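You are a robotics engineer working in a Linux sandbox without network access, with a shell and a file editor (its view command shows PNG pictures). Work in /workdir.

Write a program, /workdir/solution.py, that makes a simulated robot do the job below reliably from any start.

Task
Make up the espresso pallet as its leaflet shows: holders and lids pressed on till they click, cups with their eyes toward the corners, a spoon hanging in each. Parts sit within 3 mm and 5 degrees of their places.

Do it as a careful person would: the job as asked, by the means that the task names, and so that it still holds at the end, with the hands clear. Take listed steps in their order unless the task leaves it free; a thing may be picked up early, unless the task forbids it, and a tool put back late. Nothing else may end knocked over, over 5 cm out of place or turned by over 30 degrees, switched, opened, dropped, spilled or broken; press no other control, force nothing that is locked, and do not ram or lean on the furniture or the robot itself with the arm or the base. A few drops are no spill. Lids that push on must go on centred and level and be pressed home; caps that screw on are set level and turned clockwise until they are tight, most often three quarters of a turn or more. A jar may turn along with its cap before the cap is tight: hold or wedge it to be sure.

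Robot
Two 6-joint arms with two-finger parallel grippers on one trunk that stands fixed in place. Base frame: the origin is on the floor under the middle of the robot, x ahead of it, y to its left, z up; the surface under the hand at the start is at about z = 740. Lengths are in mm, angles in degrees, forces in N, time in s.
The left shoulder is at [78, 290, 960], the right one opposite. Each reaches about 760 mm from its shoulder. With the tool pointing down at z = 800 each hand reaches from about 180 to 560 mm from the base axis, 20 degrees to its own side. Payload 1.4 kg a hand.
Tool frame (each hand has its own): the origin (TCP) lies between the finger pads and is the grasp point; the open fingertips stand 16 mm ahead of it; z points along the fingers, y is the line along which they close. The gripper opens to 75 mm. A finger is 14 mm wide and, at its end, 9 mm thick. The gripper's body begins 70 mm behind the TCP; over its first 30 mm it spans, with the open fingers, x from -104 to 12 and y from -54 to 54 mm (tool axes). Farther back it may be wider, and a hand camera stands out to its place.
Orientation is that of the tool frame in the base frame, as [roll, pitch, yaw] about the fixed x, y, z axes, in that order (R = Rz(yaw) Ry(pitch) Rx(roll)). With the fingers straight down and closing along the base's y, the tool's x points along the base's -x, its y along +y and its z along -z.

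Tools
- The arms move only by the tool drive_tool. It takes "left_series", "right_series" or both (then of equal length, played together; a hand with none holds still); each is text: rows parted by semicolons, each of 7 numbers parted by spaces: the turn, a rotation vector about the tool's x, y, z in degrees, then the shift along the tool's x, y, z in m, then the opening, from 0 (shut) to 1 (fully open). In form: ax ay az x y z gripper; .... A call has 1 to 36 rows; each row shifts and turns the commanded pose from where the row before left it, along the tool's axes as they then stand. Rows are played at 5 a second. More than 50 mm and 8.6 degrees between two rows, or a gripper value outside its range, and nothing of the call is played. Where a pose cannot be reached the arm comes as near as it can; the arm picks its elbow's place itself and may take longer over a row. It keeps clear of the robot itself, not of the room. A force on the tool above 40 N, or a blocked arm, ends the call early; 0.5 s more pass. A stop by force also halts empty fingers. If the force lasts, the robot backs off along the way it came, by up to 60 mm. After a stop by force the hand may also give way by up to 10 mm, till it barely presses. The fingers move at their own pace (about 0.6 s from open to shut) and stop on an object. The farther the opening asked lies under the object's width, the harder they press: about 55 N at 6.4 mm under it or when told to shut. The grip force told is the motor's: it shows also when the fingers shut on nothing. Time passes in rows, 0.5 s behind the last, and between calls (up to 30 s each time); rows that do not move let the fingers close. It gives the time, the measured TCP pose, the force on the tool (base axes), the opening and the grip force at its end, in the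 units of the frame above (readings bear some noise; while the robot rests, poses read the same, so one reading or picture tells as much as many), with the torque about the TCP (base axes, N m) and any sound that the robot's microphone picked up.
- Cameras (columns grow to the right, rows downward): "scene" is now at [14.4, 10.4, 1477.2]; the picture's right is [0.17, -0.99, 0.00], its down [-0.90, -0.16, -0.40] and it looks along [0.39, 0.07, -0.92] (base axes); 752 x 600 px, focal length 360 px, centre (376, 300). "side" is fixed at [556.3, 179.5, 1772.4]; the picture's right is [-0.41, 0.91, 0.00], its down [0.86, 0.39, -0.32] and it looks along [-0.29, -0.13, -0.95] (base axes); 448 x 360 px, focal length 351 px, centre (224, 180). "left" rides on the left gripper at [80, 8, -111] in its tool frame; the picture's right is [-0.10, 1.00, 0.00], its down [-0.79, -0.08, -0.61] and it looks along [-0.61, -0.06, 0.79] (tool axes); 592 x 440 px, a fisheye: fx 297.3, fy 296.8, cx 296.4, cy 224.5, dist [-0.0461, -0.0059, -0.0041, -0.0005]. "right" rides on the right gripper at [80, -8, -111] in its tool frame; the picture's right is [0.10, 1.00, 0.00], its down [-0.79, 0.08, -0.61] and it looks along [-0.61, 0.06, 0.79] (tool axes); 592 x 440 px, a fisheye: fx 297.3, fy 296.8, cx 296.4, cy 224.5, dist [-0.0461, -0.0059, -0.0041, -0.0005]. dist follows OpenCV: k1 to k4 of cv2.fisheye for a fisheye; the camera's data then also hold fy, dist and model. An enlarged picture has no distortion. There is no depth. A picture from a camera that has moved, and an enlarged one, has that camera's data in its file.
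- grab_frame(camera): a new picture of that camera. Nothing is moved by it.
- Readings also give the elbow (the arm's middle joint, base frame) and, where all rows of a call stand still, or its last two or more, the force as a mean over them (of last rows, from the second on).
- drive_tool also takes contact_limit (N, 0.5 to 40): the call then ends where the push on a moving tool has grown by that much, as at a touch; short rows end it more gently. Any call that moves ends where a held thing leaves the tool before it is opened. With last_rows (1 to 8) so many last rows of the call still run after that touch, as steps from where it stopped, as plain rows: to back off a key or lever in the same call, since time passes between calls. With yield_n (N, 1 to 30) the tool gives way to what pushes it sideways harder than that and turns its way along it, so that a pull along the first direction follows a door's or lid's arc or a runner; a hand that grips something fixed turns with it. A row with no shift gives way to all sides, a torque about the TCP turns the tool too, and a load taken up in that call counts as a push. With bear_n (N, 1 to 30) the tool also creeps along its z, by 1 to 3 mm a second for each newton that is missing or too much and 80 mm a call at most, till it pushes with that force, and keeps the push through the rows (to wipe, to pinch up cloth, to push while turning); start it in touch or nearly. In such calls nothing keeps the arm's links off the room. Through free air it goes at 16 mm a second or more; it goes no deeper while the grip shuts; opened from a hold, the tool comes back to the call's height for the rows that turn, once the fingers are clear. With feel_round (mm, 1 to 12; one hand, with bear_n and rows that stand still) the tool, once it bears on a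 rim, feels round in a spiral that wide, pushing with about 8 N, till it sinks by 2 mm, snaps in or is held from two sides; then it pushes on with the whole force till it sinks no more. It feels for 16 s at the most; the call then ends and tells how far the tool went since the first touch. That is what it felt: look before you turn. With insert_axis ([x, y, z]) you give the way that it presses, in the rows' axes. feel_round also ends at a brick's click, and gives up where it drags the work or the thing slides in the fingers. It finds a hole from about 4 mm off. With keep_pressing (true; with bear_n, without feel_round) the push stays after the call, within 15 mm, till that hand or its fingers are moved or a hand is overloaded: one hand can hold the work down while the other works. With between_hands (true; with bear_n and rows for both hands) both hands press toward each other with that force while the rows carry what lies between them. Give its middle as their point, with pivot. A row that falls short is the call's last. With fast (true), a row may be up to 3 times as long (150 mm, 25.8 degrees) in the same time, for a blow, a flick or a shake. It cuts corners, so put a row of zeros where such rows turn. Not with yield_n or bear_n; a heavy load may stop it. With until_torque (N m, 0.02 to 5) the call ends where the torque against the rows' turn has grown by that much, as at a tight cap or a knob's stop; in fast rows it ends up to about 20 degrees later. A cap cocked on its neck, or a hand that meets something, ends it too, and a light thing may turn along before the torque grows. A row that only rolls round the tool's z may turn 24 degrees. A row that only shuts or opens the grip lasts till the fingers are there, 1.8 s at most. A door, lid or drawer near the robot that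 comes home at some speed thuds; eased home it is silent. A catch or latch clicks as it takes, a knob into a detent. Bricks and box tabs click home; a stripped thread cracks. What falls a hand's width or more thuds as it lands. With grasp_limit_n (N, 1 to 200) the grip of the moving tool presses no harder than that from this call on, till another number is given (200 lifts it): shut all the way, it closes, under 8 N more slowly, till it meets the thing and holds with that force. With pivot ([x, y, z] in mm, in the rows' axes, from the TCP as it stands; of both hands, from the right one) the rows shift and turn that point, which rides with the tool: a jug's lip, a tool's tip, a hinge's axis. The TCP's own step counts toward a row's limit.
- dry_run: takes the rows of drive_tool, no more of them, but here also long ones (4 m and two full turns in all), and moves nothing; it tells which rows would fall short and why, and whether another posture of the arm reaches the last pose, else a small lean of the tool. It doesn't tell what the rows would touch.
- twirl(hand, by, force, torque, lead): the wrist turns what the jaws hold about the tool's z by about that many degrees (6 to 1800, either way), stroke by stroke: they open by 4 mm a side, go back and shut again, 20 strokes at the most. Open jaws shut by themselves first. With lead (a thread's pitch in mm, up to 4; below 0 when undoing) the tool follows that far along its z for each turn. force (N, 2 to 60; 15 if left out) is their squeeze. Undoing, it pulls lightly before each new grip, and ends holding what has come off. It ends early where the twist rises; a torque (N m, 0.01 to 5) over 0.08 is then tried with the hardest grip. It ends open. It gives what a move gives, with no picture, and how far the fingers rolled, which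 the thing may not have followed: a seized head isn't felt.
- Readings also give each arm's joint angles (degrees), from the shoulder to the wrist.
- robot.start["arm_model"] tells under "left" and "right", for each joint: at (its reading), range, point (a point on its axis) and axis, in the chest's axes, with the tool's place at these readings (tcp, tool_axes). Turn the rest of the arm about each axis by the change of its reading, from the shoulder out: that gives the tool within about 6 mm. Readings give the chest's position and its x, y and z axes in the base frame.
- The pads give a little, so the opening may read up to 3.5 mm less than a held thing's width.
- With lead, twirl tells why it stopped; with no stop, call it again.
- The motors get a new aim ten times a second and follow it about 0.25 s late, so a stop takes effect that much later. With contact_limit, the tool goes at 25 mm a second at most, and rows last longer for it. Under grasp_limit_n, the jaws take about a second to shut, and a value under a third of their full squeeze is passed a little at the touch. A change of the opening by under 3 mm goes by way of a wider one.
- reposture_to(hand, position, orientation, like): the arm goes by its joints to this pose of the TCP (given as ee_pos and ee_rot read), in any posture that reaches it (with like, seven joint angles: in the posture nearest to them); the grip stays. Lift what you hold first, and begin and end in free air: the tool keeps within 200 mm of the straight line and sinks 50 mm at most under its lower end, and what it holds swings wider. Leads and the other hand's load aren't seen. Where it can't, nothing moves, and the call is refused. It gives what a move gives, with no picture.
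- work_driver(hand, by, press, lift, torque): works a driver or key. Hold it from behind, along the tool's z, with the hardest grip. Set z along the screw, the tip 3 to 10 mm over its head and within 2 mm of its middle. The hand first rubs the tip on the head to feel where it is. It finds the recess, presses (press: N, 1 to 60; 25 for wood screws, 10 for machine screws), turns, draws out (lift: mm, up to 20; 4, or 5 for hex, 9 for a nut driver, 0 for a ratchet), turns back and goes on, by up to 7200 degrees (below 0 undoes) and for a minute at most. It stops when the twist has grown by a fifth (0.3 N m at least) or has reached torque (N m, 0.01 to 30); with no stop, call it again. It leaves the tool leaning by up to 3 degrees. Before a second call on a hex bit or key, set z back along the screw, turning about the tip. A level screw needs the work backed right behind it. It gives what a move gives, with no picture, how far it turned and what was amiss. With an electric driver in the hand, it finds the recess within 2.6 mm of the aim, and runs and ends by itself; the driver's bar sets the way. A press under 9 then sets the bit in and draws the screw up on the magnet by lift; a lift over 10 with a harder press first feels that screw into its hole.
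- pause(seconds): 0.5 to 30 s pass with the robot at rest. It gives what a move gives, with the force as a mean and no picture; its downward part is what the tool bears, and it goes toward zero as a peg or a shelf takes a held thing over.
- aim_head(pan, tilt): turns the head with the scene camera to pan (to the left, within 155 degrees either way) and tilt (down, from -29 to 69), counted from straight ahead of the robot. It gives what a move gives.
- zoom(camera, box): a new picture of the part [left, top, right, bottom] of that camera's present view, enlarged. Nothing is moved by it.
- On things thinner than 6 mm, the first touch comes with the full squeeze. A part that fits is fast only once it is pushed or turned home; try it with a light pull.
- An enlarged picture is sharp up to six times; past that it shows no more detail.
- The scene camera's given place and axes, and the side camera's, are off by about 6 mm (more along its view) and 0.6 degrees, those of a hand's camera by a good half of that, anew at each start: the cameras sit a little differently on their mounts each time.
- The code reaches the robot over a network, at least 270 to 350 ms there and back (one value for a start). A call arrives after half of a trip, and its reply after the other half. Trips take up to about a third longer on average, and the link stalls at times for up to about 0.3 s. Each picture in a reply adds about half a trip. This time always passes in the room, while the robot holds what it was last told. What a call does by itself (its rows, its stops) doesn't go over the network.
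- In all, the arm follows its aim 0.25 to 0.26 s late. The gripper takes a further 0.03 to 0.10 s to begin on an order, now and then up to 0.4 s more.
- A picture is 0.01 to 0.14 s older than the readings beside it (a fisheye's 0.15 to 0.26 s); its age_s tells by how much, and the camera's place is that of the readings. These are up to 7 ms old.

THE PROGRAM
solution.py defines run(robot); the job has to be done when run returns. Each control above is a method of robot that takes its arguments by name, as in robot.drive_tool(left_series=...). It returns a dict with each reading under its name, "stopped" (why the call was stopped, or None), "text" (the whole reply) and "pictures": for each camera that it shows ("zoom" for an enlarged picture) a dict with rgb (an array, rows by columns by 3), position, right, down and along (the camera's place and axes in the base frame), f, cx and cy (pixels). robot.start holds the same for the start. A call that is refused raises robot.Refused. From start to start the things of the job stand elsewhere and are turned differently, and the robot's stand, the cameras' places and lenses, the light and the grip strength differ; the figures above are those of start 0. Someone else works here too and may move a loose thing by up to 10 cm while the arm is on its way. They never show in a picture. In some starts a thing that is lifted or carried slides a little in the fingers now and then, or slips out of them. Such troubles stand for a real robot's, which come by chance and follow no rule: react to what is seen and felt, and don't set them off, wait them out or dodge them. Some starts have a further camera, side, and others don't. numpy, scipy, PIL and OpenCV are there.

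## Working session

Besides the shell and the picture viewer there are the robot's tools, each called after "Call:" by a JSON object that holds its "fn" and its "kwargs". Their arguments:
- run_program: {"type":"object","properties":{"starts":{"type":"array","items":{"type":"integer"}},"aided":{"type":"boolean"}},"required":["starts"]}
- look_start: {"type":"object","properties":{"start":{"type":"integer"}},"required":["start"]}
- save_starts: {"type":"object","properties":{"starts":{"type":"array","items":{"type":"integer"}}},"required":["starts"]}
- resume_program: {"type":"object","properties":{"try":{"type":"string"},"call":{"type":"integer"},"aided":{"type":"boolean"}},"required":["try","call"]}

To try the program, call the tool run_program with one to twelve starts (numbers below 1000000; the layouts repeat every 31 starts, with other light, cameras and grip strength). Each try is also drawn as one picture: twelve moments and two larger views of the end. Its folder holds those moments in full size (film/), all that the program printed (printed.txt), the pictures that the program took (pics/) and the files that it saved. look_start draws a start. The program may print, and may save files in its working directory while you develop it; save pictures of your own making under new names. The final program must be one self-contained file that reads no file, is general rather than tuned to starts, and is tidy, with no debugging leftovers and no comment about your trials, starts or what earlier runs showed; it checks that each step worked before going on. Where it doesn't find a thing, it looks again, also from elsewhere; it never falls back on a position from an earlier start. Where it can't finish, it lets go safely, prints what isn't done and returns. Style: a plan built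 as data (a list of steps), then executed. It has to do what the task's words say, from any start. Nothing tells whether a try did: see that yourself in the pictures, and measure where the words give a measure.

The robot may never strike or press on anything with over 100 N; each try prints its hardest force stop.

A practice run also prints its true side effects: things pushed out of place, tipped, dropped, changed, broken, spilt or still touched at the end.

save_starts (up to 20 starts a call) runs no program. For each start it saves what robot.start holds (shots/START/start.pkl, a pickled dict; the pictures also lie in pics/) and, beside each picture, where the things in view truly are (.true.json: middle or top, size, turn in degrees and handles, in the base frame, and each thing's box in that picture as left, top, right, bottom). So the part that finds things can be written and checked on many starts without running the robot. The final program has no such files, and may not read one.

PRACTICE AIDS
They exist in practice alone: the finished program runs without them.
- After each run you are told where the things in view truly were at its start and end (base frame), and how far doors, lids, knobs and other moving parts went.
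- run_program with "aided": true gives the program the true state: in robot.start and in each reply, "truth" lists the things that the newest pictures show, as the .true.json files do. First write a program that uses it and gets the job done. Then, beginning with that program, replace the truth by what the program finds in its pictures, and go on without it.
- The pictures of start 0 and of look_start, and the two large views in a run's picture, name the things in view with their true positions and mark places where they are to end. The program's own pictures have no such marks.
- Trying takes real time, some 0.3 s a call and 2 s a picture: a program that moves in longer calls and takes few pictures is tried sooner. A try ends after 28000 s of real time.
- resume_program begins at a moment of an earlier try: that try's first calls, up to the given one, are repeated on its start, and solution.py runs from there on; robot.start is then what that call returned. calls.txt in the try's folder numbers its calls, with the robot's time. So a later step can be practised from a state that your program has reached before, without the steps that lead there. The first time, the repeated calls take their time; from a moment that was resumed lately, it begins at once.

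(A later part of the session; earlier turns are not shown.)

```bash
cd /workdir && cat src/d_arm.py src/e_find.py src/f_bench.py
```

```text
# ---------------------------------------------------------------- the arms

SIDES = {'left': 1, 'right': -1}
SHOULDER = np.array([60.0, 300.0, 960.0])
UPPER_ARM, FOREARM, BEND, WRIST = 264.0, 252.24, 13.76, 74.0
WRIST_TO_TCP = np.array([44.2, 0.0, 166.3])
JOINT_RANGES = np.array([[-148, 173], [-88, 118], [BEND + 9, 175], [-88, 88], [2, 178], [-118, 118]])
ERROR_SIZES = np.array([1.5, 1.5, 1.5, 3, 3, 3, 12, 10, 4, 0.4, 0.4, 0.4])
VIEW_NOISE = np.array([1.2, 1.2, 1.2, 0.3, 0.3, 0.3])
DOWN = np.diag([-1.0, 1.0, -1.0, 1.0])
CAMERA_AT = np.array([80.0, 0.0, -111.0])
FULL_OPENING = 75.0
TIP = 17.5                          # how far the fingers reach beyond the TCP
FINGER = [(16, -4.5, 6.5, 2.6), (2, -16.2, 7.3, 4.4), (-15, -27.2, 8.7, 6.8),
          (-40, -44, 9.5, 16.6), (-72, -80, 11, 24)]            # z, least x, most x, thickness
PALM = Solid(box((-104, 12), (-58, 58), (-105, -68)))


def finger_pieces(side):
    rings = [box((x0, x1), (-0.4 * side, (t - 0.4) * side), (z,)) for z, x0, x1, t in FINGER]
    return [Solid(np.r_[a, b], 'dark' if a[0, 2] > -20 else None, 'finger', 1.5)
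            for a, b in zip(rings, rings[1:])]


FINGERS = {side: finger_pieces(side) for side in (1, -1)}
FINGER_SKIN = np.vstack([
    box(np.linspace(min(-7, np.interp(-z, [-16, 15, 72], [-4.5, -30, -85])), 7 + (16 - z) / 18, 6),
        (0, np.interp(-z, [-16, 15, 72], [8, 9, 22])), (z,)) for z in np.arange(TIP, -72, -7.0)])
HAND_SKIN = np.vstack([
    box(np.linspace(-104, 12, 9), np.linspace(-56, 56, 9), (-70, -100)),
    lathe([(45, z) for z in range(-120, -260, -25)], -44, 0, 14),
    CAMERA_AT + box((-20, 0, 20), (-26, -9, 9, 26), (-25, -5, 15)),
    box((25, 45), (-15, 15), (-115, -140))])


def hand_model(opening):
    return [(solid, shift(y=side * opening / 2)) for side in FINGERS for solid in FINGERS[side]] \
        + placed([PALM])


def hand_skin(opening):
    """Points all over the hand, in the tool's frame."""
    finger = FINGER_SKIN + [0, opening / 2, 0]
    return np.vstack([finger, finger * [1, -1, 1], HAND_SKIN])


def hand_pose(point, heading=0.0, pitch=0.0):
    """Fingers down, the camera looking toward `heading`; `pitch` points the fingers ahead."""
    return standing(*point, heading) @ turn(1, -pitch) @ DOWN


def heading_of(tool):
    return bearing(tool[:3, 1]) - 90


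def forward(side, q):
    return (standing(*SHOULDER * [1, side, 1], -side * q[0]) @ shift(x=20) @ turn(1, q[1])
            @ shift(z=UPPER_ARM) @ turn(1, q[2] - BEND) @ shift(z=FOREARM) @ turn(1, q[3] + BEND)
            @ shift(z=WRIST) @ turn(0, side * (90 - q[4])) @ turn(2, -side * q[5])
            @ shift(*WRIST_TO_TCP))


def inverse(side, pose):
    """The joint angles for a pose of the tool; the elbow is straight where it is too far."""
    x, y, z = pose[:3, 3] - pose[:3, :3] @ WRIST_TO_TCP - SHOULDER * [1, side, 1]
    swing = math.atan2(y, x)
    ahead = math.cos(swing) * pose[0, :3] + math.sin(swing) * pose[1, :3]
    aside = math.cos(swing) * pose[1, :3] - math.sin(swing) * pose[0, :3]
    dip = math.atan2(ahead[2], pose[2, 2]) % (2 * math.pi)
    out, up = math.hypot(x, y) - 20 - WRIST * math.sin(dip), z - WRIST * math.cos(dip)
    cosine = (out ** 2 + up ** 2 - UPPER_ARM ** 2 - FOREARM ** 2) / (2 * UPPER_ARM * FOREARM)
    elbow = math.acos(max(-1, min(1, cosine)))
    shoulder = math.atan2(out, up) - math.atan2(FOREARM * math.sin(elbow),
                                                UPPER_ARM + FOREARM * math.cos(elbow))
    return np.degrees([-side * swing, shoulder, elbow, dip - shoulder - elbow,
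                       side * math.asin(max(-1, min(1, aside[2]))),
                       -side * math.atan2(aside[0], aside[1])]) + [0, 0, BEND, -BEND, 90, 0]


def joint_room(q):
    return np.minimum(q - JOINT_RANGES[:, 0], JOINT_RANGES[:, 1] - q).min()


def body_room(side, pose):
    """How far the hand and wrist keep from the board and from the arm's own foot."""
    balls = apply(pose, [(0, 0, 0), (-44, 0, -85), (-44, 0, -154)])
    board = np.hypot(*np.maximum(balls[:, [0, 2]] - BOARD_EDGE, 0).T) - [20, 90, 115]
    foot = balls - SHOULDER * [1, side, 1]
    foot[:, 2] = np.maximum(foot[:, 2], 0)
    return min(board.min(), (norm(foot, axis=1) - [50, 140, 170]).min())


class Arm:
    """One arm. Poses are true ones: the readings are put right by what calibration found."""

    def __init__(self, robot, name):
        self.robot, self.name, self.side = robot, name, SIDES[name]
        self.errors = np.zeros(12)          # joint offsets, shift of the base, turn of the camera
        self.heard = ''
        self.take(robot.start)
        self.aim = self.read
        self.opening = self.width
        self.lens = Picture(robot.start['pictures'][name])
        self.given_mount = inv(self.read) @ self.lens.pose
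        self.mount_shift = np.zeros(3)
        self.views = []                     # pairs of a reading and the camera's true pose
        self.load = None

    def take(self, reply):
        roll, pitch, yaw = reply[self.name + '_ee_rot']
        self.read = standing(*reply[self.name + '_ee_pos'], yaw) @ turn(1, pitch) @ turn(0, roll)
        self.width = reply[self.name + '_grip_width']
        self.push = reply[self.name + '_ft_force'][2]
        self.elbow = np.array(reply[self.name + '_elbow'])
        self.listen(reply)

    def listen(self, reply):
        self.heard += ' '.join(re.findall(r'heard: .*', reply.get('text', '')))

    def corrected(self, read, errors):
        nominal = inverse(self.side, read)
        return (shift(*errors[6:9]) @ forward(self.side, nominal + errors[:6])
                @ inv(forward(self.side, nominal)) @ read)

    def mount(self, errors):
        """The camera in the tool's frame; it is turned about the fingertips, which it sees."""
        return (shift(z=8) @ from_twist([0, 0, 0, *errors[9:]]) @ shift(z=-8)
                @ shift(*self.mount_shift) @ self.given_mount)

    @property
    def pose(self):
        return self.corrected(self.read, self.errors)

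    @property
    def heading(self):
        return heading_of(self.pose)

    def joints(self, pose):
        return inverse(self.side, shift(*-self.errors[6:9]) @ pose) - self.errors[:6]

    def as_read(self, pose):
        guess = forward(self.side, self.joints(pose))
        return guess @ inv(self.corrected(guess, self.errors)) @ pose

    def pose_of(self, q):
        return shift(*self.errors[6:9]) @ forward(self.side, q + self.errors[:6])

    def room(self, pose):
        """Degrees left to the nearest end of a joint; below 0 the pose is out of reach."""
        q = self.joints(pose)
        return min(joint_room(q), q[2] + self.errors[2] - JOINT_RANGES[2, 0])

    def body_room(self, pose):
        return body_room(self.side, forward(self.side, self.joints(pose)))

    def nearest(self, pose):
        """Joint angles well within their ranges that come near the pose."""
        return np.clip(self.joints(pose), JOINT_RANGES[:, 0] + 4, JOINT_RANGES[:, 1] - 4)

    def swing(self, start, end):
        """Poses on the way that the joints take from one pose to another."""
        a, b = self.nearest(start), self.nearest(end)
        return [self.pose_of(q) for q in np.linspace(a, b, 2 + int(abs(b - a).max() / 4))]

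    def reaches(self, pose):
        """Asks the robot whether its own body is in the way of that pose."""
        ahead = hand_pose((400, 200 * self.side, 950))
        aims = [self.as_read(p) for p in self.swing(self.pose, ahead)[::6] + [ahead]
                + self.swing(ahead, pose)[::6] + [pose]]
        rows = self.series(aims, 1000, 180)
        text = self.robot.dry_run(**{self.name + '_series': ';'.join(rows)})['text']
        return not re.search(rf'short: row [\d, ]*\b{len(rows)} ', text)

    def series(self, aims, mm, degrees):
        """The rows that lead through the aims."""
        rows, last = [], self.aim
        for aim in aims:
            whole, start = to_twist(inv(last) @ aim), last
            count = max(1, math.ceil(max(norm(whole[:3]) / mm, norm(whole[3:]) / degrees)))
            for i in range(1, count + 1):
                then = between(start, aim, i / count)
                step, last = to_twist(inv(last) @ then), then
                numbers = [*step[3:], *step[:3] / 1000, min(1, self.opening / FULL_OPENING)]
                rows.append(' '.join(f'{number:.6f}' for number in numbers))
        return rows

    def drive(self, aims, mm=45.0, degrees=8.0, **options):
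        """Plays a motion. Returns why it ended early, or None."""
        rows, start = self.series(aims, mm, degrees), self.aim
        self.aim = aims[-1]
        for i in range(0, len(rows), 36):
            try:
                reply = self.robot.drive_tool(**{self.name + '_series': ';'.join(rows[i:i + 36])}, **options)
            except self.robot.Refused as refusal:
                self.aim = self.read
                raise Trouble(f'a motion was refused: {refusal}') from refusal
            self.take(reply)
            reason = reply['stopped'] or ('out of reach' in reply['text'] and 'out of reach')
            if reason and "row's line" in reason:
                line = (self.aim - start)[:3, 3]
                self.aim = between(start, self.aim, (self.read - start)[:3, 3] @ line / (line @ line))
            elif reason:
                self.aim = self.read
            if reason:
                return reason
        return None

    def go(self, aims, mm=45.0, degrees=8.0):
        """Goes through free air and comes to rest."""
        reason = self.drive(aims + aims[-1:], mm, degrees)
        if reason:
            raise Trouble(f'the {self.name} arm was stopped: {reason}')

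    def follow(self, poses):
        self.go([self.as_read(pose) for pose in poses])
        if norm(to_twist(inv(self.aim) @ self.read)) > 8:
            self.aim = self.read
        self.settle(poses[-1], 5, tries=1)

    def lift(self, height):
        self.go([self.aim_for(raised(self.pose, height))], 10)

    def aim_for(self, pose):
        """The aim that brings the tool to a pose near by, given how it now trails."""
        return self.as_read(pose) @ inv(self.read) @ self.aim

    def settle(self, pose, within=1.0, tries=3, point=SAME):
        """Goes to a pose near by, and makes up for what the soft joints leave undone at `point`."""
        for _ in range(tries):
            miss = to_twist(inv(self.pose @ point) @ pose @ point)
            if norm(miss[:3]) < within and norm(miss[3:]) < max(0.8, within):
                break
            self.go([self.aim_for(pose)], 12, 4)

    def wait(self):
        self.take(self.robot.pause(seconds=0.5))

    def set_opening(self, opening, **options):
        self.opening = opening
        return self.drive([self.aim], **options)

    def hiders(self):
        """The hand, as it stands in the camera's way."""
        return moved(hand_model(self.width), self.pose)

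    def limbs(self):
        """The whole arm, roughly, as it stands in the head's way."""
        joints = [SHOULDER * [1, self.side, 1], self.elbow, *apply(self.pose, [-WRIST_TO_TCP, (0, 0, -50)])]
        cube = box(*[(-75, 75)] * 3)
        return placed([Solid(np.r_[a + cube, b + cube]) for a, b in zip(joints, joints[1:])])

    def holds(self):
        """Whether the fingers are as far apart as on what they should hold."""
        return self.load is not None and -6 < self.width - self.load.kind.width < 4

    def find_fingers(self, picture):
        """Learns where the camera sits, from the open fingers in its picture."""
        picture.pose = self.mount(self.errors)
        fit = picture.fit(hand_model(self.width), np.eye(4), (4, 4, 4, 0.01, 0.01, 0.01), reach=6)
        picture.pose = self.pose @ inv(fit.pose) @ picture.pose
        return self.mount_shift - fit.pose[:3, 3], fit.score

    def calibrate(self, camera):
        """Takes in one more true pose of the camera, and finds the errors that suit them all."""
        self.views.append((self.read, camera))

        def misses(errors):
            mount = self.mount(errors)
            return np.concatenate([errors / ERROR_SIZES] + [
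                to_twist(inv(self.corrected(read, errors)) @ seen @ inv(mount)) / VIEW_NOISE
                for read, seen in self.views])

        self.errors = least_squares(misses, self.errors, loss='soft_l1', f_scale=2, max_nfev=15).x

    def look(self, points=None, size=0.0):
        """A picture of the hand's camera: all of it, or enlarged round the points."""
        self.lens.pose = self.pose @ self.mount(self.errors)
        frame = None if points is None else frame_round(self.lens, points, size)
        if frame and frame[2] - frame[0] < 400:
            reply, name = self.robot.zoom(camera=self.name, box=frame), 'zoom'
        else:
            reply, name = self.robot.grab_frame(camera=self.name), self.name
        self.listen(reply)
        picture = Picture(reply['pictures'][name])
        self.read = picture.pose @ inv(self.given_mount)
        picture.pose = self.pose @ self.mount(self.errors)
        return picture


def frame_round(picture, points, size):
    """The square of the picture that shows the points with `size` mm to spare."""
    points = np.atleast_2d(points)
    pixels = picture.project(points)
    half = np.ptp(pixels, axis=0).max() / 2 + size * picture.scale_at(points.mean(0))
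    half = np.clip(half, 50, picture.size.min() / 2)
    middle = np.clip((pixels.min(0) + pixels.max(0)) / 2, half, picture.size - half)
    return [int(value) for value in (*(middle - half), *(middle + half))]


# ---------------------------------------------------------------- finding things in pictures

def grid(reach, step):
    ticks = np.arange(-round(reach / step), round(reach / step) + 1) * step
    return box(ticks, ticks, (0,))


def best_shift(picture, model, guesses, reach, hiders=(), axes=np.eye(3)):
    """Of the guesses, each shifted by up to `reach` along two axes, the one that fits best."""
    step = max(1.0, reach / 12)
    offsets = grid(reach, step) @ axes
    gap = max(1.5, 0.8 * step * picture.scale_at(guesses[0][:3, 3]))
    scores = np.array([picture.scan(model, guess, offsets, hiders, gap) for guess in guesses])
    i, j = np.unravel_index(np.argmax(scores - 0.02 * norm(offsets, axis=1) / reach), scores.shape)
    return shift(*offsets[j]) @ guesses[i]


def turns_of(pose, angles):
    return [pose @ turn(2, angle) for angle in angles]


def locate(picture, model, guess, frame, reach, doubt, hiders, leans=(0,)):
    """Fits a model that may be `reach` from the guess any way, and lean about the frame's y axis."""
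    view = unit(frame[:3, 3] - picture.pose[:3, 3])
    across = unit(np.cross(view, picture.pose[:3, 1]))
    guesses = [shift(*depth * reach * view) @ frame @ turn(1, lean) @ inv(frame) @ guess
               for lean in leans for depth in ((0, -0.5, 0.5) if reach > 10 else (0,))]
    pose = best_shift(picture, model, guesses, reach, hiders, np.array([across, np.cross(view, across), view]))
    for width in (5, 2.5) if reach > 10 else (2.5,):
        fit = picture.fit(model, pose, doubt, hiders, width, pose @ inv(guess) @ frame)
        pose = fit.pose
    return fit


def best_turn(picture, kind, pose, span, hiders=()):
    """The pose, turned by up to `span` to where the marks fit best."""
    gap = max(1.5, 0.8 * picture.scale_at(pose[:3, 3]))
    return max(turns_of(pose, np.arange(-span, span + 1, 3.0)),
               key=lambda p: picture.scan(kind.marks_alone, p, np.zeros((1, 3)), hiders, gap)[0])


def fit_turn(picture, kind, pose, span, hiders):
    """The pose, turned just as the marks show; None where too little of them is to be seen."""
    near = best_turn(picture, kind, pose, span, hiders)
    fit = picture.fit(kind.marks_alone, near, (0.4, 0.4, 0.01, 0.01, 0.01, 4), hiders, 1.5, near)
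    if fit.score < 0.55 or fit.matched < 24 or fit.spread[5] > 1.6:
        return None
    return pose @ turn(2, yaw_of(inv(pose) @ fit.pose))


def candidates(picture, model, yaws, spots, step):
    """Those of the spots, `step` apart, where the model may stand; best first."""
    spots = spots[picture.shows(picture.project(spots))]
    tiles = np.unique(spots // 200, axis=0, return_inverse=True)[1].ravel()
    found = []
    for tile in range(tiles.max(initial=-1) + 1):
        here = spots[tiles == tile]
        middle = here.mean(0)
        gap = max(1.5, 0.7 * step * picture.scale_at(middle))
        for yaw in yaws:
            scores = picture.scan(model, standing(*middle, yaw), here - middle, gap=gap, samples=44)
            found += [(scores[i], standing(*here[i], yaw)) for i in np.argsort(-scores)[:120]
                      if scores[i] > 0.3]
    kept = []
    for _, pose in sorted(found, key=lambda item: -item[0]):
        if len(kept) < 16 and all(apart(pose, other) > 35 for other in kept):
            kept.append(pose)
    return kept


def fit_standing(picture, kind, model, guess, reach, hiders):
    """Fits a part that stands level, up to `reach` from the guess and turned any way."""
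    pose = best_shift(picture, model, turns_of(guess, (0,) if kind.marks else (0, -2, 2, -4, 4)), reach, hiders)
    fit = picture.fit(model, pose, (4, 4, 15, 0.01, 0.01, 0.01 if kind.marks else 4), hiders,
                      max(2.5, kind.radius / 25))
    if kind.marks and fit.matched:
        pose = best_turn(picture, kind, fit.pose, kind.period / 2, hiders)
        fit.pose = picture.fit(kind.whole, pose, (1, 1, 1, 0.01, 0.01, 3), hiders, 1.5).pose
    return fit


class Head:
    """The scene camera."""

    def __init__(self, robot):
        self.robot = robot
        self.lens = Picture(robot.start['pictures']['scene'])
        self.error = np.eye(4)

    def look(self, points=None, size=0.0):
        if points is None:
            data = self.robot.grab_frame(camera='scene')['pictures']['scene']
        else:
            data = self.robot.zoom(camera='scene',
                                   box=frame_round(self.lens, points, size))['pictures']['zoom']
        picture = Picture(data)
        picture.pose = self.lens.pose = self.error @ picture.pose
        picture.blank(BOARD[0][0])
        return picture


# ---------------------------------------------------------------- what is on the bench

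def set_down(pose, height, eye=None):
    """The pose, brought to that height: along the line of sight from `eye`, or straight."""
    way = np.array([0, 0, 1.0]) if eye is None else pose[:3, 3] - eye
    return shift(*way * (height - pose[2, 3]) / way[2]) @ pose


class Bench:
    """All that is known of the things on the bench."""

    def __init__(self, robot):
        self.head = Head(robot)
        self.things = [Part(kind) for kind in (PLATE, HOLDER, CUP, LID, LEAFLET, RACK)
                       for _ in range(kind.count)]
        self.plate, rack = self.things[0], self.things[-1]
        self.things += [Part(SPOON, slot, rack) for slot in RACK_SLOTS]
        self.board = BOARD
        self.table = None           # planes round the space that is known to be over the table

    @property
    def parts(self):
        """The things whose places are known."""
        return [part for part in self.things if not part.root.lost]

    @property
    def loose(self):
        return [part for part in self.parts if part.base is None and part.kind is not LEAFLET]

    def all_of(self, kind):
        return [part for part in self.parts if part.kind is kind]

    def obstacles(self, *but):
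        return self.board + bulk_of(part for part in self.things if part not in but)

    def group_of(self, part):
        """The part and all that it carries."""
        return [part] + [member for other in self.things if other.base is part
                         for member in self.group_of(other)]

    def model_of(self, part, pieces):
        """The pieces of that name (see Kind) of the part and of all that it carries."""
        return [piece for member in self.group_of(part)
                for piece in moved(getattr(member.kind, pieces), inv(part.pose) @ member.pose)]

    def level(self):
        """Stands the things on the table again: a tilt or height seen last was the arm's own."""
        for part in self.loose:
            part.pose = levelled(part.pose, part.kind.foot)

    def free_spots(self, kind, step):
        """Places within the arms' reach where a part of this kind could stand."""
        spots = grid(900, step) + [0, 0, kind.foot]
        spots = spots[spots[:, 0] > BOARD_EDGE[0]]
        if kind is PLATE:
            return spots[norm(spots[:, :2], axis=1) < 620]
        spots = spots[norm(spots[:, :2] - self.plate.pose[:2, 3], axis=1) < 560]
        return spots[gaps(spots + [0, 0, 5], bulk_of(self.parts)) > 12]

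    def search(self, viewer, hiders=()):
        """Looks for all that is lost, with the head's camera or a hand's."""
        for kind in (PLATE, HOLDER, CUP, LID, LEAFLET, RACK):
            wanted = [part for part in self.things if part.kind is kind and part.lost]
            if wanted and (kind is PLATE or not self.plate.lost):
                self.search_for(wanted, viewer, list(hiders))

    def search_for(self, wanted, viewer, hiders):
        """Looks for lost parts of one kind, and takes in what bears a close look."""
        kind = wanted[0].kind
        step, half = max(3.5, kind.radius / 24), min(kind.period / 2, 90)
        spots = self.free_spots(kind, step)
        picture = viewer.look(spots[::50]) if kind in (PLATE, RACK) else viewer.look()
        yaws = [0] if kind.marks else yaw_of(wanted[0].pose) + np.arange(-half, half, 6.0)
        for guess in candidates(picture, self.model_of(wanted[0], 'rough'), yaws, spots, step):
            if not wanted or (kind is LEAFLET and not self.faces_plate(guess)):
                continue
            close = viewer.look(apply(guess, [0, 0, kind.middle]), kind.radius + 15)
            fit = fit_standing(close, kind, self.model_of(wanted[0], 'body'), guess, 2.5 * step,
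                               self.board + bulk_of(self.parts) + hiders)
            if fit.score > 0.45 and fit.matched > 35 and apart(fit.pose, guess) < 6 * step:
                eye = close.pose[:3, 3]
                if kind is PLATE and viewer is self.head and self.table is None:
                    self.head.error = raised(self.head.error, kind.foot - fit.pose[2, 3])
                    eye = None
                wanted.pop().rest(set_down(fit.pose, kind.foot, eye), None)

    def faces_plate(self, leaflet):
        x, y, _ = apply(inv(leaflet), self.plate.pose[:3, 3])
        inside = gaps(np.array([part.middle for part in self.parts]), moved(LEAFLET.bulk, leaflet)) < 0
        return x < -100 and abs(y) < 250 and not inside.any()

    def learn_table(self):
        """The table is taken to go as far as the things stand."""
        feet = [part.pose[:3, 3] for part in self.loose] + list(apply(self.plate.pose, PLATE.skin))
        self.table = ConvexHull(np.vstack([box((x,), (y,), (0, 1000)) for x, y, _ in feet])).equations

    def call_roll(self, viewer, hiders):
        """Marks as lost what should be in view but is not there. Returns whether all was there."""
        picture, before = viewer.look(), len(self.parts)
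        for part in self.loose:
            model, hiding = self.model_of(part, 'body'), hiders + self.obstacles(*self.group_of(part))
            whole = len(picture.outline(model, part.pose)[0])
            if (not picture.shows(picture.project(part.middle), 40)
                    or norm(part.middle - picture.pose[:3, 3]) > (1000 if viewer is self.head else 420)
                    or len(picture.outline(model, part.pose, hiding)[0]) < max(30, 0.6 * whole)):
                continue
            part.lost = not (self.shows(picture, part, model, hiding) or self.shows(
                viewer.look(part.middle, part.kind.radius + 30), part, model, hiding))
        return len(self.parts) == before

    @staticmethod
    def shows(picture, part, model, hiders):
        fit = locate(picture, model, part.pose, shift(*part.middle), 16, (5, 5, 5, 1, 1, 1), hiders)
        return fit.score > 0.5
```

```bash
cd /workdir && cat src/g_plan.py src/h_work.py
```

```text
# ---------------------------------------------------------------- grasps and ways

HOVER = 36.0                        # the hand looks from this far over a grasp
PITCHES = (0, 8, -8, 16, -16, 24, -24, 31, 38, 45, 52)
LOOKOUT = shift(x=-15, z=-115)      # the tool, from the middle of a thing that it looks over
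LIFTS = {HOLDER: 30.0, CUP: 42.0, LID: 32.0, SPOON: 82.0}       # to come clear of a seat
DROPS = (1, 9, 16, 22)              # a spoon may be let go this far over its seat
SAFE = 20.0                         # kept from all things on the way


@functools.cache
def grasp_of(kind, heading, pitch):
    """The tool in the part's frame, with the part's axis between the fingertips."""
    across = 1 + 8 * math.sin(math.radians(pitch))
    if kind is SPOON:
        return hand_pose((0, 0, 0), heading, pitch) @ shift(z=-TIP - kind.tips)
    return hand_pose((0, 0, kind.tips), heading, pitch) @ shift(x=-across, z=-TIP)


def headings_of(kind):
    if kind is SPOON:
        return (0, 180)
    return [h for h in range(0, 360, 15) if kind is not CUP or abs(wrap(h, 180)) <= 45]


def opening_for(kind):
    return min(FULL_OPENING, kind.width + (9 if kind is SPOON else 18))


def loose_opening(kind):
    return kind.width + (6 if kind is SPOON else 10)


def nearby(solids, pose):
    return [(solid, at) for solid, at in solids
            if norm(apply(at, solid.middle)[:2] - pose[:2, 3]) < solid.radius + 260]


@dataclass
class Move:
    """One arm takes a part with this grasp, and sets it at `offset` on `base`."""
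    arm: Arm
    part: Part
    heading: float
    pitch: float
    base: Part
    offset: np.ndarray
    drop: float = 0.0               # how far over its seat it is let go
    cost: float = 0.0

    @property
    def grasp(self):
        return grasp_of(self.part.kind, self.heading, self.pitch)

    @property
    def goal(self):
        return self.offset if self.base is None else self.base.pose @ self.offset

    def tools(self):
        """Where the tool is to take the part, and where it is to leave it."""
        return self.part.pose @ self.grasp, raised(self.goal, self.drop) @ self.grasp


class Planner:
    """Chooses arms, grasps and ways that keep clear of the bench's things."""

    def __init__(self, bench, arms):
        self.bench, self.arms = bench, arms
        self.shunned = []           # (arm, tool pose, cost) where something did not work

    def strain(self, arm, tool, lift):
        """How awkward it is to hold the tool there and to lift it; inf where it cannot."""
        room = arm.room(tool)
        if room > 4:
            room = min(room, arm.room(raised(tool, lift)) + 2)
        body = arm.body_room(tool) if room > 4 else -np.inf
        if body < -8:
            return np.inf
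        return 20 / room + max(0, 20 - body) / 8 + sum(
            cost for other, pose, cost in self.shunned if other is arm and norm(to_twist(inv(pose) @ tool)) < 12)

    def squeeze(self, kind, tool, opening, solids):
        """How tight it is for the hand there; inf where it would touch something."""
        skin = hand_skin(opening)
        points, near = apply(raised(tool, 0 if kind is SPOON else 5), skin), skin[:, 2] > -25
        gap = gaps(points, solids, 20.0)
        least = min(gap[near].min() + (2 if kind is SPOON else 0), gap[~near].min() - 5,
                    points[~near, 2].min() - TABLE - 12)
        return 8 / least if least > 2.5 else np.inf

    def grasps(self, kind, start, solids):
        """The ways to take a part that stands at `start`: (cost, arm, heading, pitch), best first."""
        found = []
        solids = nearby(solids, start) + moved(kind.bulk[1:] if kind is CUP else [], start)
        for arm, heading, pitch in itertools.product(self.arms, headings_of(kind), PITCHES):
            tool = start @ grasp_of(kind, heading, pitch)
            cost = self.strain(arm, tool, max(HOVER, LIFTS[kind]))
            if cost < np.inf:
                cost += self.squeeze(kind, tool, opening_for(kind), solids) + abs(pitch - 4) / 14
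                cost += 3 * (kind is CUP and abs(wrap(heading)) < 90)
            if cost < np.inf:
                found.append((cost, arm, heading, pitch))
        return sorted(found, key=lambda item: item[0])

    def best_move(self, part, grasps, base, offset, solids, limit=np.inf):
        """The best move of a part to a place with one of the grasps, or None."""
        kind, best = part.kind, None
        goal = offset if base is None else base.pose @ offset
        solids = nearby(solids, goal)
        for (first, arm, heading, pitch), angle in itertools.product(grasps, range(0, 360, kind.period)):
            if first + 1 >= limit:
                break
            tool = goal @ turn(2, angle) @ grasp_of(kind, heading, pitch)
            cost = first + self.strain(arm, tool, LIFTS[kind])
            if cost + 0.5 < limit:
                tight, drop = min((self.squeeze(kind, raised(tool, drop), loose_opening(kind), solids)
                                   + drop / 12, drop) for drop in (DROPS if kind is SPOON else (0,)))
                if cost + tight < limit:
                    limit = cost + tight
                    best = Move(arm, part, heading, pitch, base, offset @ turn(2, angle), drop, limit)
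        return best

    def clearings(self, part):
        """Free places on the table, within easy reach."""
        bench = self.bench
        spots = grid(700, 25) + [0, 0, TABLE]
        spots = spots[(spots @ bench.table[:, :3].T + bench.table[:, 3]).max(1) < 0]
        room = gaps(spots + [0, 0, 12], bench.obstacles(part), 85.0)
        reach = np.hypot(spots[:, 0] - SHOULDER[0], abs(spots[:, 1]) - SHOULDER[1])
        awkward = abs(reach - 370) / 4 + abs(spots[:, 1]) / 20 - room
        chosen = []
        for i in np.argsort(awkward):
            if room[i] > part.kind.radius + 14 and spots[i, 0] > 260 and len(chosen) < 6 \
                    and all(norm(spots[i] - other) > 60 for other in chosen):
                chosen.append(spots[i])
        return chosen

    def rests(self, part):
        """Places where the part may be set down on its way: (base, offset)."""
        if part.kind is SPOON:
            taken = [spoon.base for spoon in self.bench.all_of(SPOON)]
            return [(cup, EYE @ shift(z=HANG)) for cup in self.bench.all_of(CUP) if cup not in taken]
        return [(None, standing(*spot, yaw)) for spot in self.clearings(part)
                for yaw in np.arange(0, part.kind.period, 30)]

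    def hardship(self, parts, goal, solids):
        """How hard it would be to bring the parts straight to the goal, all told."""
        moves = [self.best_move(part, self.grasps(part.kind, part.pose, solids), None, goal, solids)
                 for part in parts]
        return sum(move.cost if move else 100 for move in moves)

    def next_move(self, parts, base, offset):
        """The move that brings one of the parts to the place, or else nearer to it."""
        best, least, grasps = None, np.inf, {}
        for part in parts:
            solids = self.bench.obstacles(part)
            grasps[part] = self.grasps(part.kind, part.pose, solids)
            best = self.best_move(part, grasps[part], base, offset, solids, least) or best
            least = best.cost if best else least
        if least < 11:
            return best
        part = min(parts, key=lambda p: grasps[p][0][0] if grasps[p] else np.inf)
        solids = self.bench.obstacles(part)
        for rest in self.rests(part):
            move = self.best_move(part, grasps[part], *rest, solids, least - 6)
            onward = move and self.best_move(part, self.grasps(part.kind, move.goal, solids), base, offset,
                                             solids, least - move.cost - 3)
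            if onward:
                best, least = move, move.cost + onward.cost + 3
            if least < 13:
                break
        return best

    def lookout(self, arm, part, heading):
        """A pose high over the part, near that heading, from which a cup's eye is not hidden."""
        cup = next((p for p in (part, part.base) if p and p.kind is CUP), None)
        solids, skin = nearby(self.bench.obstacles(), part.pose), hand_skin(FULL_OPENING)
        views = []
        for swing, pitch in itertools.product(range(-180, 180, 30), (0, 12, 25, 40, 55)):
            tool = hand_pose(part.middle, heading + swing, pitch) @ LOOKOUT
            tool = raised(tool, max(0, TABLE + 125 - tool[2, 3]))
            cost = self.strain(arm, tool, 0) + abs(swing) / 70 + abs(pitch - 25 * (part.kind is SPOON)) / 15
            if cup:
                behind = math.cos(math.radians(heading + swing - yaw_of(cup.pose)))
                cost += max(0, behind - 0.2) * (4 + pitch / 6)
            views.append((cost, tool))
        return next((tool for cost, tool in sorted(views, key=lambda view: view[0])
                     if cost < np.inf and gaps(apply(tool, skin), solids).min() > 12), None)

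    def way(self, arm, goal):
        """Poses that lead up, across and down to the goal."""
        start, load = arm.pose, arm.load
        skin = hand_skin(max(arm.opening, arm.width))
        if load:
            skin = np.vstack([skin, apply(load.offset, load.kind.skin)])
        solids = self.bench.obstacles(load)

        def gap(pose):
            points = apply(pose, skin)
            return min(gaps(points, solids).min(), points[:, 2].min() - TABLE, arm.body_room(pose) + 5)

        ways = []
        for height in min(start[2, 3], goal[2, 3]) + np.array([0, 25, 50, 80, 110, 150, 190]):
            for inward in (0, 1):
                tops = [raised(pose, max(0, height - pose[2, 3])) for pose in (start, goal)]
                across = arm.swing(*tops)
                if inward:
                    middle = hand_pose((330, np.mean([top[1, 3] for top in tops]), height), -20 * arm.side)
                    across = arm.swing(tops[0], middle) + arm.swing(middle, tops[1])
                least = min(gap(pose) for pose in across)
                up = [between(start, across[0], share) for share in (0.3, 0.6, 1)]
                down = [between(across[-1], goal, share) for share in (0.4, 0.7, 1)]
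                for end, poses in ((start, up), (goal, down)):
                    tightest = min(gap(pose) for pose in poses)
                    if tightest < min(gap(end), SAFE) - 4:
                        least = min(least, tightest)
                ways.append((least, up + across + across[-1:] + down))
                if least >= SAFE:
                    return ways[-1][1]
        least, poses = max(ways, key=lambda item: item[0])
        if least < 4:
            raise Trouble(f'no clear way for the {arm.name} arm')
        return poses


# ---------------------------------------------------------------- seeing from close by

class Eyes:
    """Finds parts, standing or held, with a hand's camera."""

    def __init__(self, bench):
        self.bench = bench

    def take_bearings(self, arm, picture):
        """Finds where the camera is among the things, and so how far the arm's readings are off."""
        eye = picture.pose[:3, 3]
        near = [part for part in self.bench.parts if part.kind in (PLATE, HOLDER, CUP, LID)
                and norm(part.middle - eye) < 420]
        if not near:
            return
        frame = shift(*picture.on_level(picture.centre - [0, 120], TABLE))
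        model = [piece for part in near for piece in moved(part.kind.body, inv(frame) @ part.pose)]
        hiders = arm.hiders() + self.bench.board
        pose = best_shift(picture, model, turns_of(frame, (0, -3, 3, -6, 6)),
                          48 if len(arm.views) < 2 else 24, hiders)
        for reach in (14, 6):
            fit = picture.fit(model, pose, (15, 15, 15, 4, 4, 4), hiders, reach)
            pose = fit.pose
        if fit.score > 0.5 and fit.matched > 100:
            arm.calibrate(frame @ inv(pose) @ picture.pose)

    def sight(self, arm, part, reach, focus=None, afresh=False):
        """Finds a part anew, and before it what it stands on. Returns whether it was seen.

        With `afresh` it is not taken for granted that the part sits as it should.
        """
        kind, focus = part.kind, part.middle if focus is None else focus
        if part.base is None:
            size, tilt = (80, 1.5) if kind in (PLATE, RACK) else (kind.radius + reach + 4, 0.7)
            part.lost = not self.refit(arm, part, arm.look(focus, size), shift(*focus), reach,
                                       (5, 5, 5, tilt, tilt, 2), afresh)
            if part.lost:
                raise Trouble(f'the {kind.name} is not where it was')
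            return True
        self.sight(arm, part.base, reach, focus)
        picture, give = arm.look(part.middle, kind.radius + 8), 2.0 if afresh else 0.2
        if kind is SPOON:
            return self.refit(arm, part, picture, part.pose @ shift(z=-HANG), 3,
                              (1, 1, give, 1.5, 4, 2), afresh, leans=(0, -6, 6))
        return self.refit(arm, part, picture, shift(*part.middle), 4, (2, 2, give, give, give, 2), afresh)

    def refit(self, arm, part, picture, frame, reach, doubt, afresh, leans=(0,)):
        """Fits the part, with all that it carries, to the picture. Returns whether it is there."""
        kind, bench = part.kind, self.bench
        hiders = arm.hiders() + bench.obstacles(*bench.group_of(part))
        doubt = (*doubt[:5], 0.01) if kind.marks else doubt
        fit = locate(picture, bench.model_of(part, 'body'), part.pose, frame, reach, doubt, hiders, leans)
        if fit.score < 0.5 or fit.matched < 20:
            return False
        pose = self.turned(picture, kind, fit.pose, arm.hiders() + bench.obstacles(part), afresh)
        part.pose = picture.fit(bench.model_of(part, 'whole'), pose, np.minimum(doubt, 2), hiders, 1.5,
                                frame).pose
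        return True

    @staticmethod
    def turned(picture, kind, pose, hiders, afresh):
        """The pose, turned as the part's marks show, if they do."""
        for span in (12, kind.period / 2)[:1 + afresh] if kind.marks else ():
            found = fit_turn(picture, kind, pose, span, hiders)
            if found is not None:
                return found
        return pose

    def sight_load(self, arm, give=0.3):
        """Finds how the part lies in the fingers; `give` is how far off that may be, if it has not slid."""
        part, kind = arm.load, arm.load.kind
        if not arm.holds():
            raise Trouble(f'the {kind.name} has left the fingers')
        picture = arm.look(part.middle, kind.radius + 12)
        hiders = arm.hiders() + self.bench.obstacles(part)
        frame = standing(*apply(arm.pose, [0, 0, 10]), arm.heading)
        steady, free = give * np.array([1, 0.5, 1, 0.4, 1, 0.01]), (4, 1, 4, 2, 5, 0.01)
        fit = picture.fit(kind.body, part.pose, steady, hiders, 2.5, frame)
        other = locate(picture, kind.body, part.pose, frame, 10, free, hiders, range(-24, 25, 8))
        slid = other.score > fit.score + 0.06
        fit = other if slid else fit
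        if fit.score < 0.45 or fit.matched < 20:
            raise Trouble(f'the {kind.name} does not lie in the fingers as it should')
        pose = self.turned(picture, kind, fit.pose, hiders, slid and kind is not CUP)
        part.pose = picture.fit(kind.whole, pose, np.minimum(free if slid else steady, 2), hiders, 1.5,
                                frame).pose


# ---------------------------------------------------------------- picking up and setting down

CLEAR = {HOLDER: 9.0, CUP: 24.0, LID: 15.0, SPOON: 57.5}        # just over its seat's highest point
NUDGES = ((0, 0), (0, 0), (-1.8, 0), (1.8, 0), (0, 2.5), (0, -2.5), (-3.5, 0), (3.5, 0))
PRESS = 28.0                        # N, the most for a snap


class Hands:
    """Moves the arms, and the parts with them."""

    def __init__(self, robot, bench):
        self.bench, self.eyes = bench, Eyes(bench)
        self.arms = [Arm(robot, name) for name in SIDES]
        self.planner = Planner(bench, self.arms)
        self.way_back = None        # the move that returns the held part to where it was

    def park(self, arm):
        aside = hand_pose((260, 470 * arm.side, 1000), 20 * arm.side)
        if apart(arm.pose, aside) > 40:
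            arm.follow(self.planner.way(arm, aside))

    def travel(self, arm, goal):
        for other in self.arms:
            if other is not arm:
                self.park(other)
        arm.follow(self.planner.way(arm, goal))

    def limbs(self):
        return [piece for arm in self.arms for piece in arm.limbs()]

    def calibrate(self, arm):
        """Looks at the bench from several sides to learn how far the arm's readings are off."""
        bench = self.bench
        middle = bench.plate.pose[:3, 3]
        own = np.mean([part.middle for part in bench.parts if part.kind in (HOLDER, CUP, LID)
                       and (part.middle[1] - middle[1]) * arm.side > 0] or [middle], 0)
        shifts = []
        for point, swing, pitch, height in ((middle, 0, 5, 930), (middle, 70, 5, 900), (own, 60, 10, 920),
                                            (own, 0, 30, 930), (own, -65, 0, 900), (middle, -70, -5, 900)):
            heading = bearing(point - SHOULDER * [1, arm.side, 1]) + swing
            view = hand_pose((max(point[0], 320), point[1], height), heading, pitch)
            self.travel(arm, arm.pose_of(arm.nearest(view)))
            picture = arm.look()
            found, score = arm.find_fingers(picture)
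            if score > 0.5:
                shifts.append(found)
                arm.mount_shift = np.median(shifts, 0)
            picture.pose = arm.pose @ arm.mount(arm.errors)
            self.eyes.take_bearings(arm, picture)
        if len(arm.views) < 3:
            raise Trouble(f'the {arm.name} camera does not show the bench as it should')

    def pick(self, move):
        arm, part, kind = move.arm, move.part, move.part.kind
        arm.opening = opening_for(kind)
        self.travel(arm, raised(part.pose @ move.grasp, HOVER))
        for reach, height, within in ((12, 12, 1.5), (4, 0, 0.8)):
            self.eyes.sight(arm, part, reach)
            tool = part.pose @ move.grasp
            arm.settle(raised(tool, arm.pose[2, 3] - tool[2, 3]), 2)
            arm.settle(raised(tool, height), within)
        seat = part.offset if part.base is None else levelled(part.offset, part.offset[2, 3])
        self.way_back = replace(move, base=part.base, offset=seat, drop=DROPS[0] * (kind is SPOON))
        arm.set_opening(0)
        if not -5 < arm.width - kind.width < 3:
            raise Trouble(f'the fingers missed the {kind.name}')
        part.rest(part.pose, arm)
        part.offset = shift(y=-part.offset[1, 3]) @ part.offset
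        arm.load = part
        if kind is SPOON:
            arm.settle(self.way_back.goal @ inv(part.offset), 2)
        arm.lift(LIFTS[kind])
        self.eyes.sight_load(arm, 3)

    def line_up(self, move, nudge):
        """Brings the held part just over its place, by sight."""
        arm, part, kind = move.arm, move.part, move.part.kind
        foot, within = (shift(z=-SPOON_TIP), 0.6) if kind is SPOON else (SAME, 0.9)
        for look in range(5):
            self.eyes.sight(arm, move.base, 4 if look else 14, move.goal[:3, 3])
            self.eyes.sight_load(arm)
            over = move.goal @ shift(*nudge, CLEAR[kind])
            miss = to_twist(inv(over @ foot) @ part.pose @ foot)
            if norm(miss[:2]) < within and abs(miss[2]) < 3 and norm(miss[3:]) < 1.3:
                return
            tool = over @ inv(part.offset)
            self.check_room(move)
            arm.settle(raised(tool, max(0, miss[2])), 2)
            arm.settle(raised(tool, 2 * (miss[2] > 8)), 0.7 * within, point=part.offset @ foot)

    def check_room(self, move):
        """Makes sure that the hand can still go down with the part, as that now lies in it."""
        arm, part = move.arm, move.part
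        tool = raised(move.goal, move.drop) @ inv(part.offset)
        points = apply(tool, hand_skin(loose_opening(part.kind)))
        if arm.room(tool) < 0.5 or gaps(points, nearby(self.bench.obstacles(part), tool)).min() < -1.5:
            raise Trouble(f'the hand has no room with the {part.kind.name} lying so in it')

    def lower(self, move, depth):
        """Lowers the part till it touches. Returns how far it then is over its place."""
        arm, part = move.arm, move.part
        arm.drive([raised(arm.aim, move.goal[2, 3] - depth - part.pose[2, 3])], 3, contact_limit=7)
        if not arm.holds():
            raise Trouble(f'the {part.kind.name} has left the fingers')
        return part.pose[2, 3] - move.goal[2, 3]

    def press(self, arm):
        """Presses down till the part snaps, and eases off again. Returns whether it did."""
        depth = 0
        while 'snap' not in arm.heard and arm.push < PRESS and depth < 16:
            arm.drive([raised(arm.aim, -2)])
            depth += 2
        if depth > 2:
            arm.drive([raised(arm.aim, 0.8 * (depth - 2))], 2)
        return 'snap' in arm.heard

    def seat(self, move):
        """Takes the part down into its place. Returns whether it went home."""
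        arm, part, kind = move.arm, move.part, move.part.kind
        arm.heard = ''
        if kind is CUP:
            return self.lower(move, 5) < 5
        if kind is not SPOON:
            return self.lower(move, 5) < 8.5 and self.press(arm)
        if self.lower(move, -move.drop) > max(move.drop + 6, 25):
            return False
        self.eyes.sight_load(arm)
        held = inv(move.goal @ shift(z=-HANG)) @ part.pose
        return norm(held[:2, 3] - held[:2, 2] * held[2, 3]) < 5.5

    def set_down(self, move):
        arm, part, kind = move.arm, move.part, move.part.kind
        self.travel(arm, raised(move.goal, LIFTS[kind]) @ inv(part.offset))
        if move.base is None:
            self.eyes.sight_load(arm)
            arm.settle(raised(move.goal, 20) @ inv(part.offset), 1.5)
            self.lower(move, 15)
            return self.let_go(arm, levelled(part.pose, TABLE), None)
        for nudge in NUDGES if kind is SPOON else [(0, 0)] * 3:
            self.line_up(move, nudge)
            if self.seat(move):
                self.let_go(arm, move.goal, move.base)
                part.fast = arm.heard.rfind('snap') > arm.heard.rfind('pop')
                return None
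            arm.lift(move.goal[2, 3] + CLEAR[kind] + 9 - part.pose[2, 3])
        raise Trouble(f'the {kind.name} does not go home')

    def let_go(self, arm, pose, base):
        part, arm.load = arm.load, None
        arm.set_opening(loose_opening(part.kind))
        part.rest(pose, base)
        arm.lift(HOVER)

    def lay_down(self, arm):
        """Leaves whatever the hand holds on a free place of the table, however it lies in the fingers."""
        part = arm.load
        lowest = apply(arm.pose, np.r_[hand_skin(arm.width), apply(part.offset, part.kind.skin)])[:, 2].min()
        tools = [shift(*spot - [*part.middle[:2], lowest - 30]) @ arm.pose for spot in self.planner.clearings(part)]
        self.travel(arm, max(tools, key=arm.room, default=arm.pose))
        arm.drive([raised(arm.aim, -50)], 3, contact_limit=7)
        self.let_go(arm, levelled(part.pose, TABLE), None)
        part.lost = True

    def empty(self, arm):
        """Gets the hand free and clear, whatever it was about."""
        arm.wait()
        part = arm.load
        if arm.holds():
            try:
                self.set_down(self.way_back)
            except Trouble:
                arm.wait()
        if arm.holds():
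            self.lay_down(arm)
        elif arm.load:
            arm.load = None
            part.rest(levelled(part.pose, TABLE), None)
            part.lost = True
        if arm.opening == 0:
            arm.set_opening(min(FULL_OPENING, arm.width + 10))
        self.park(arm)
```

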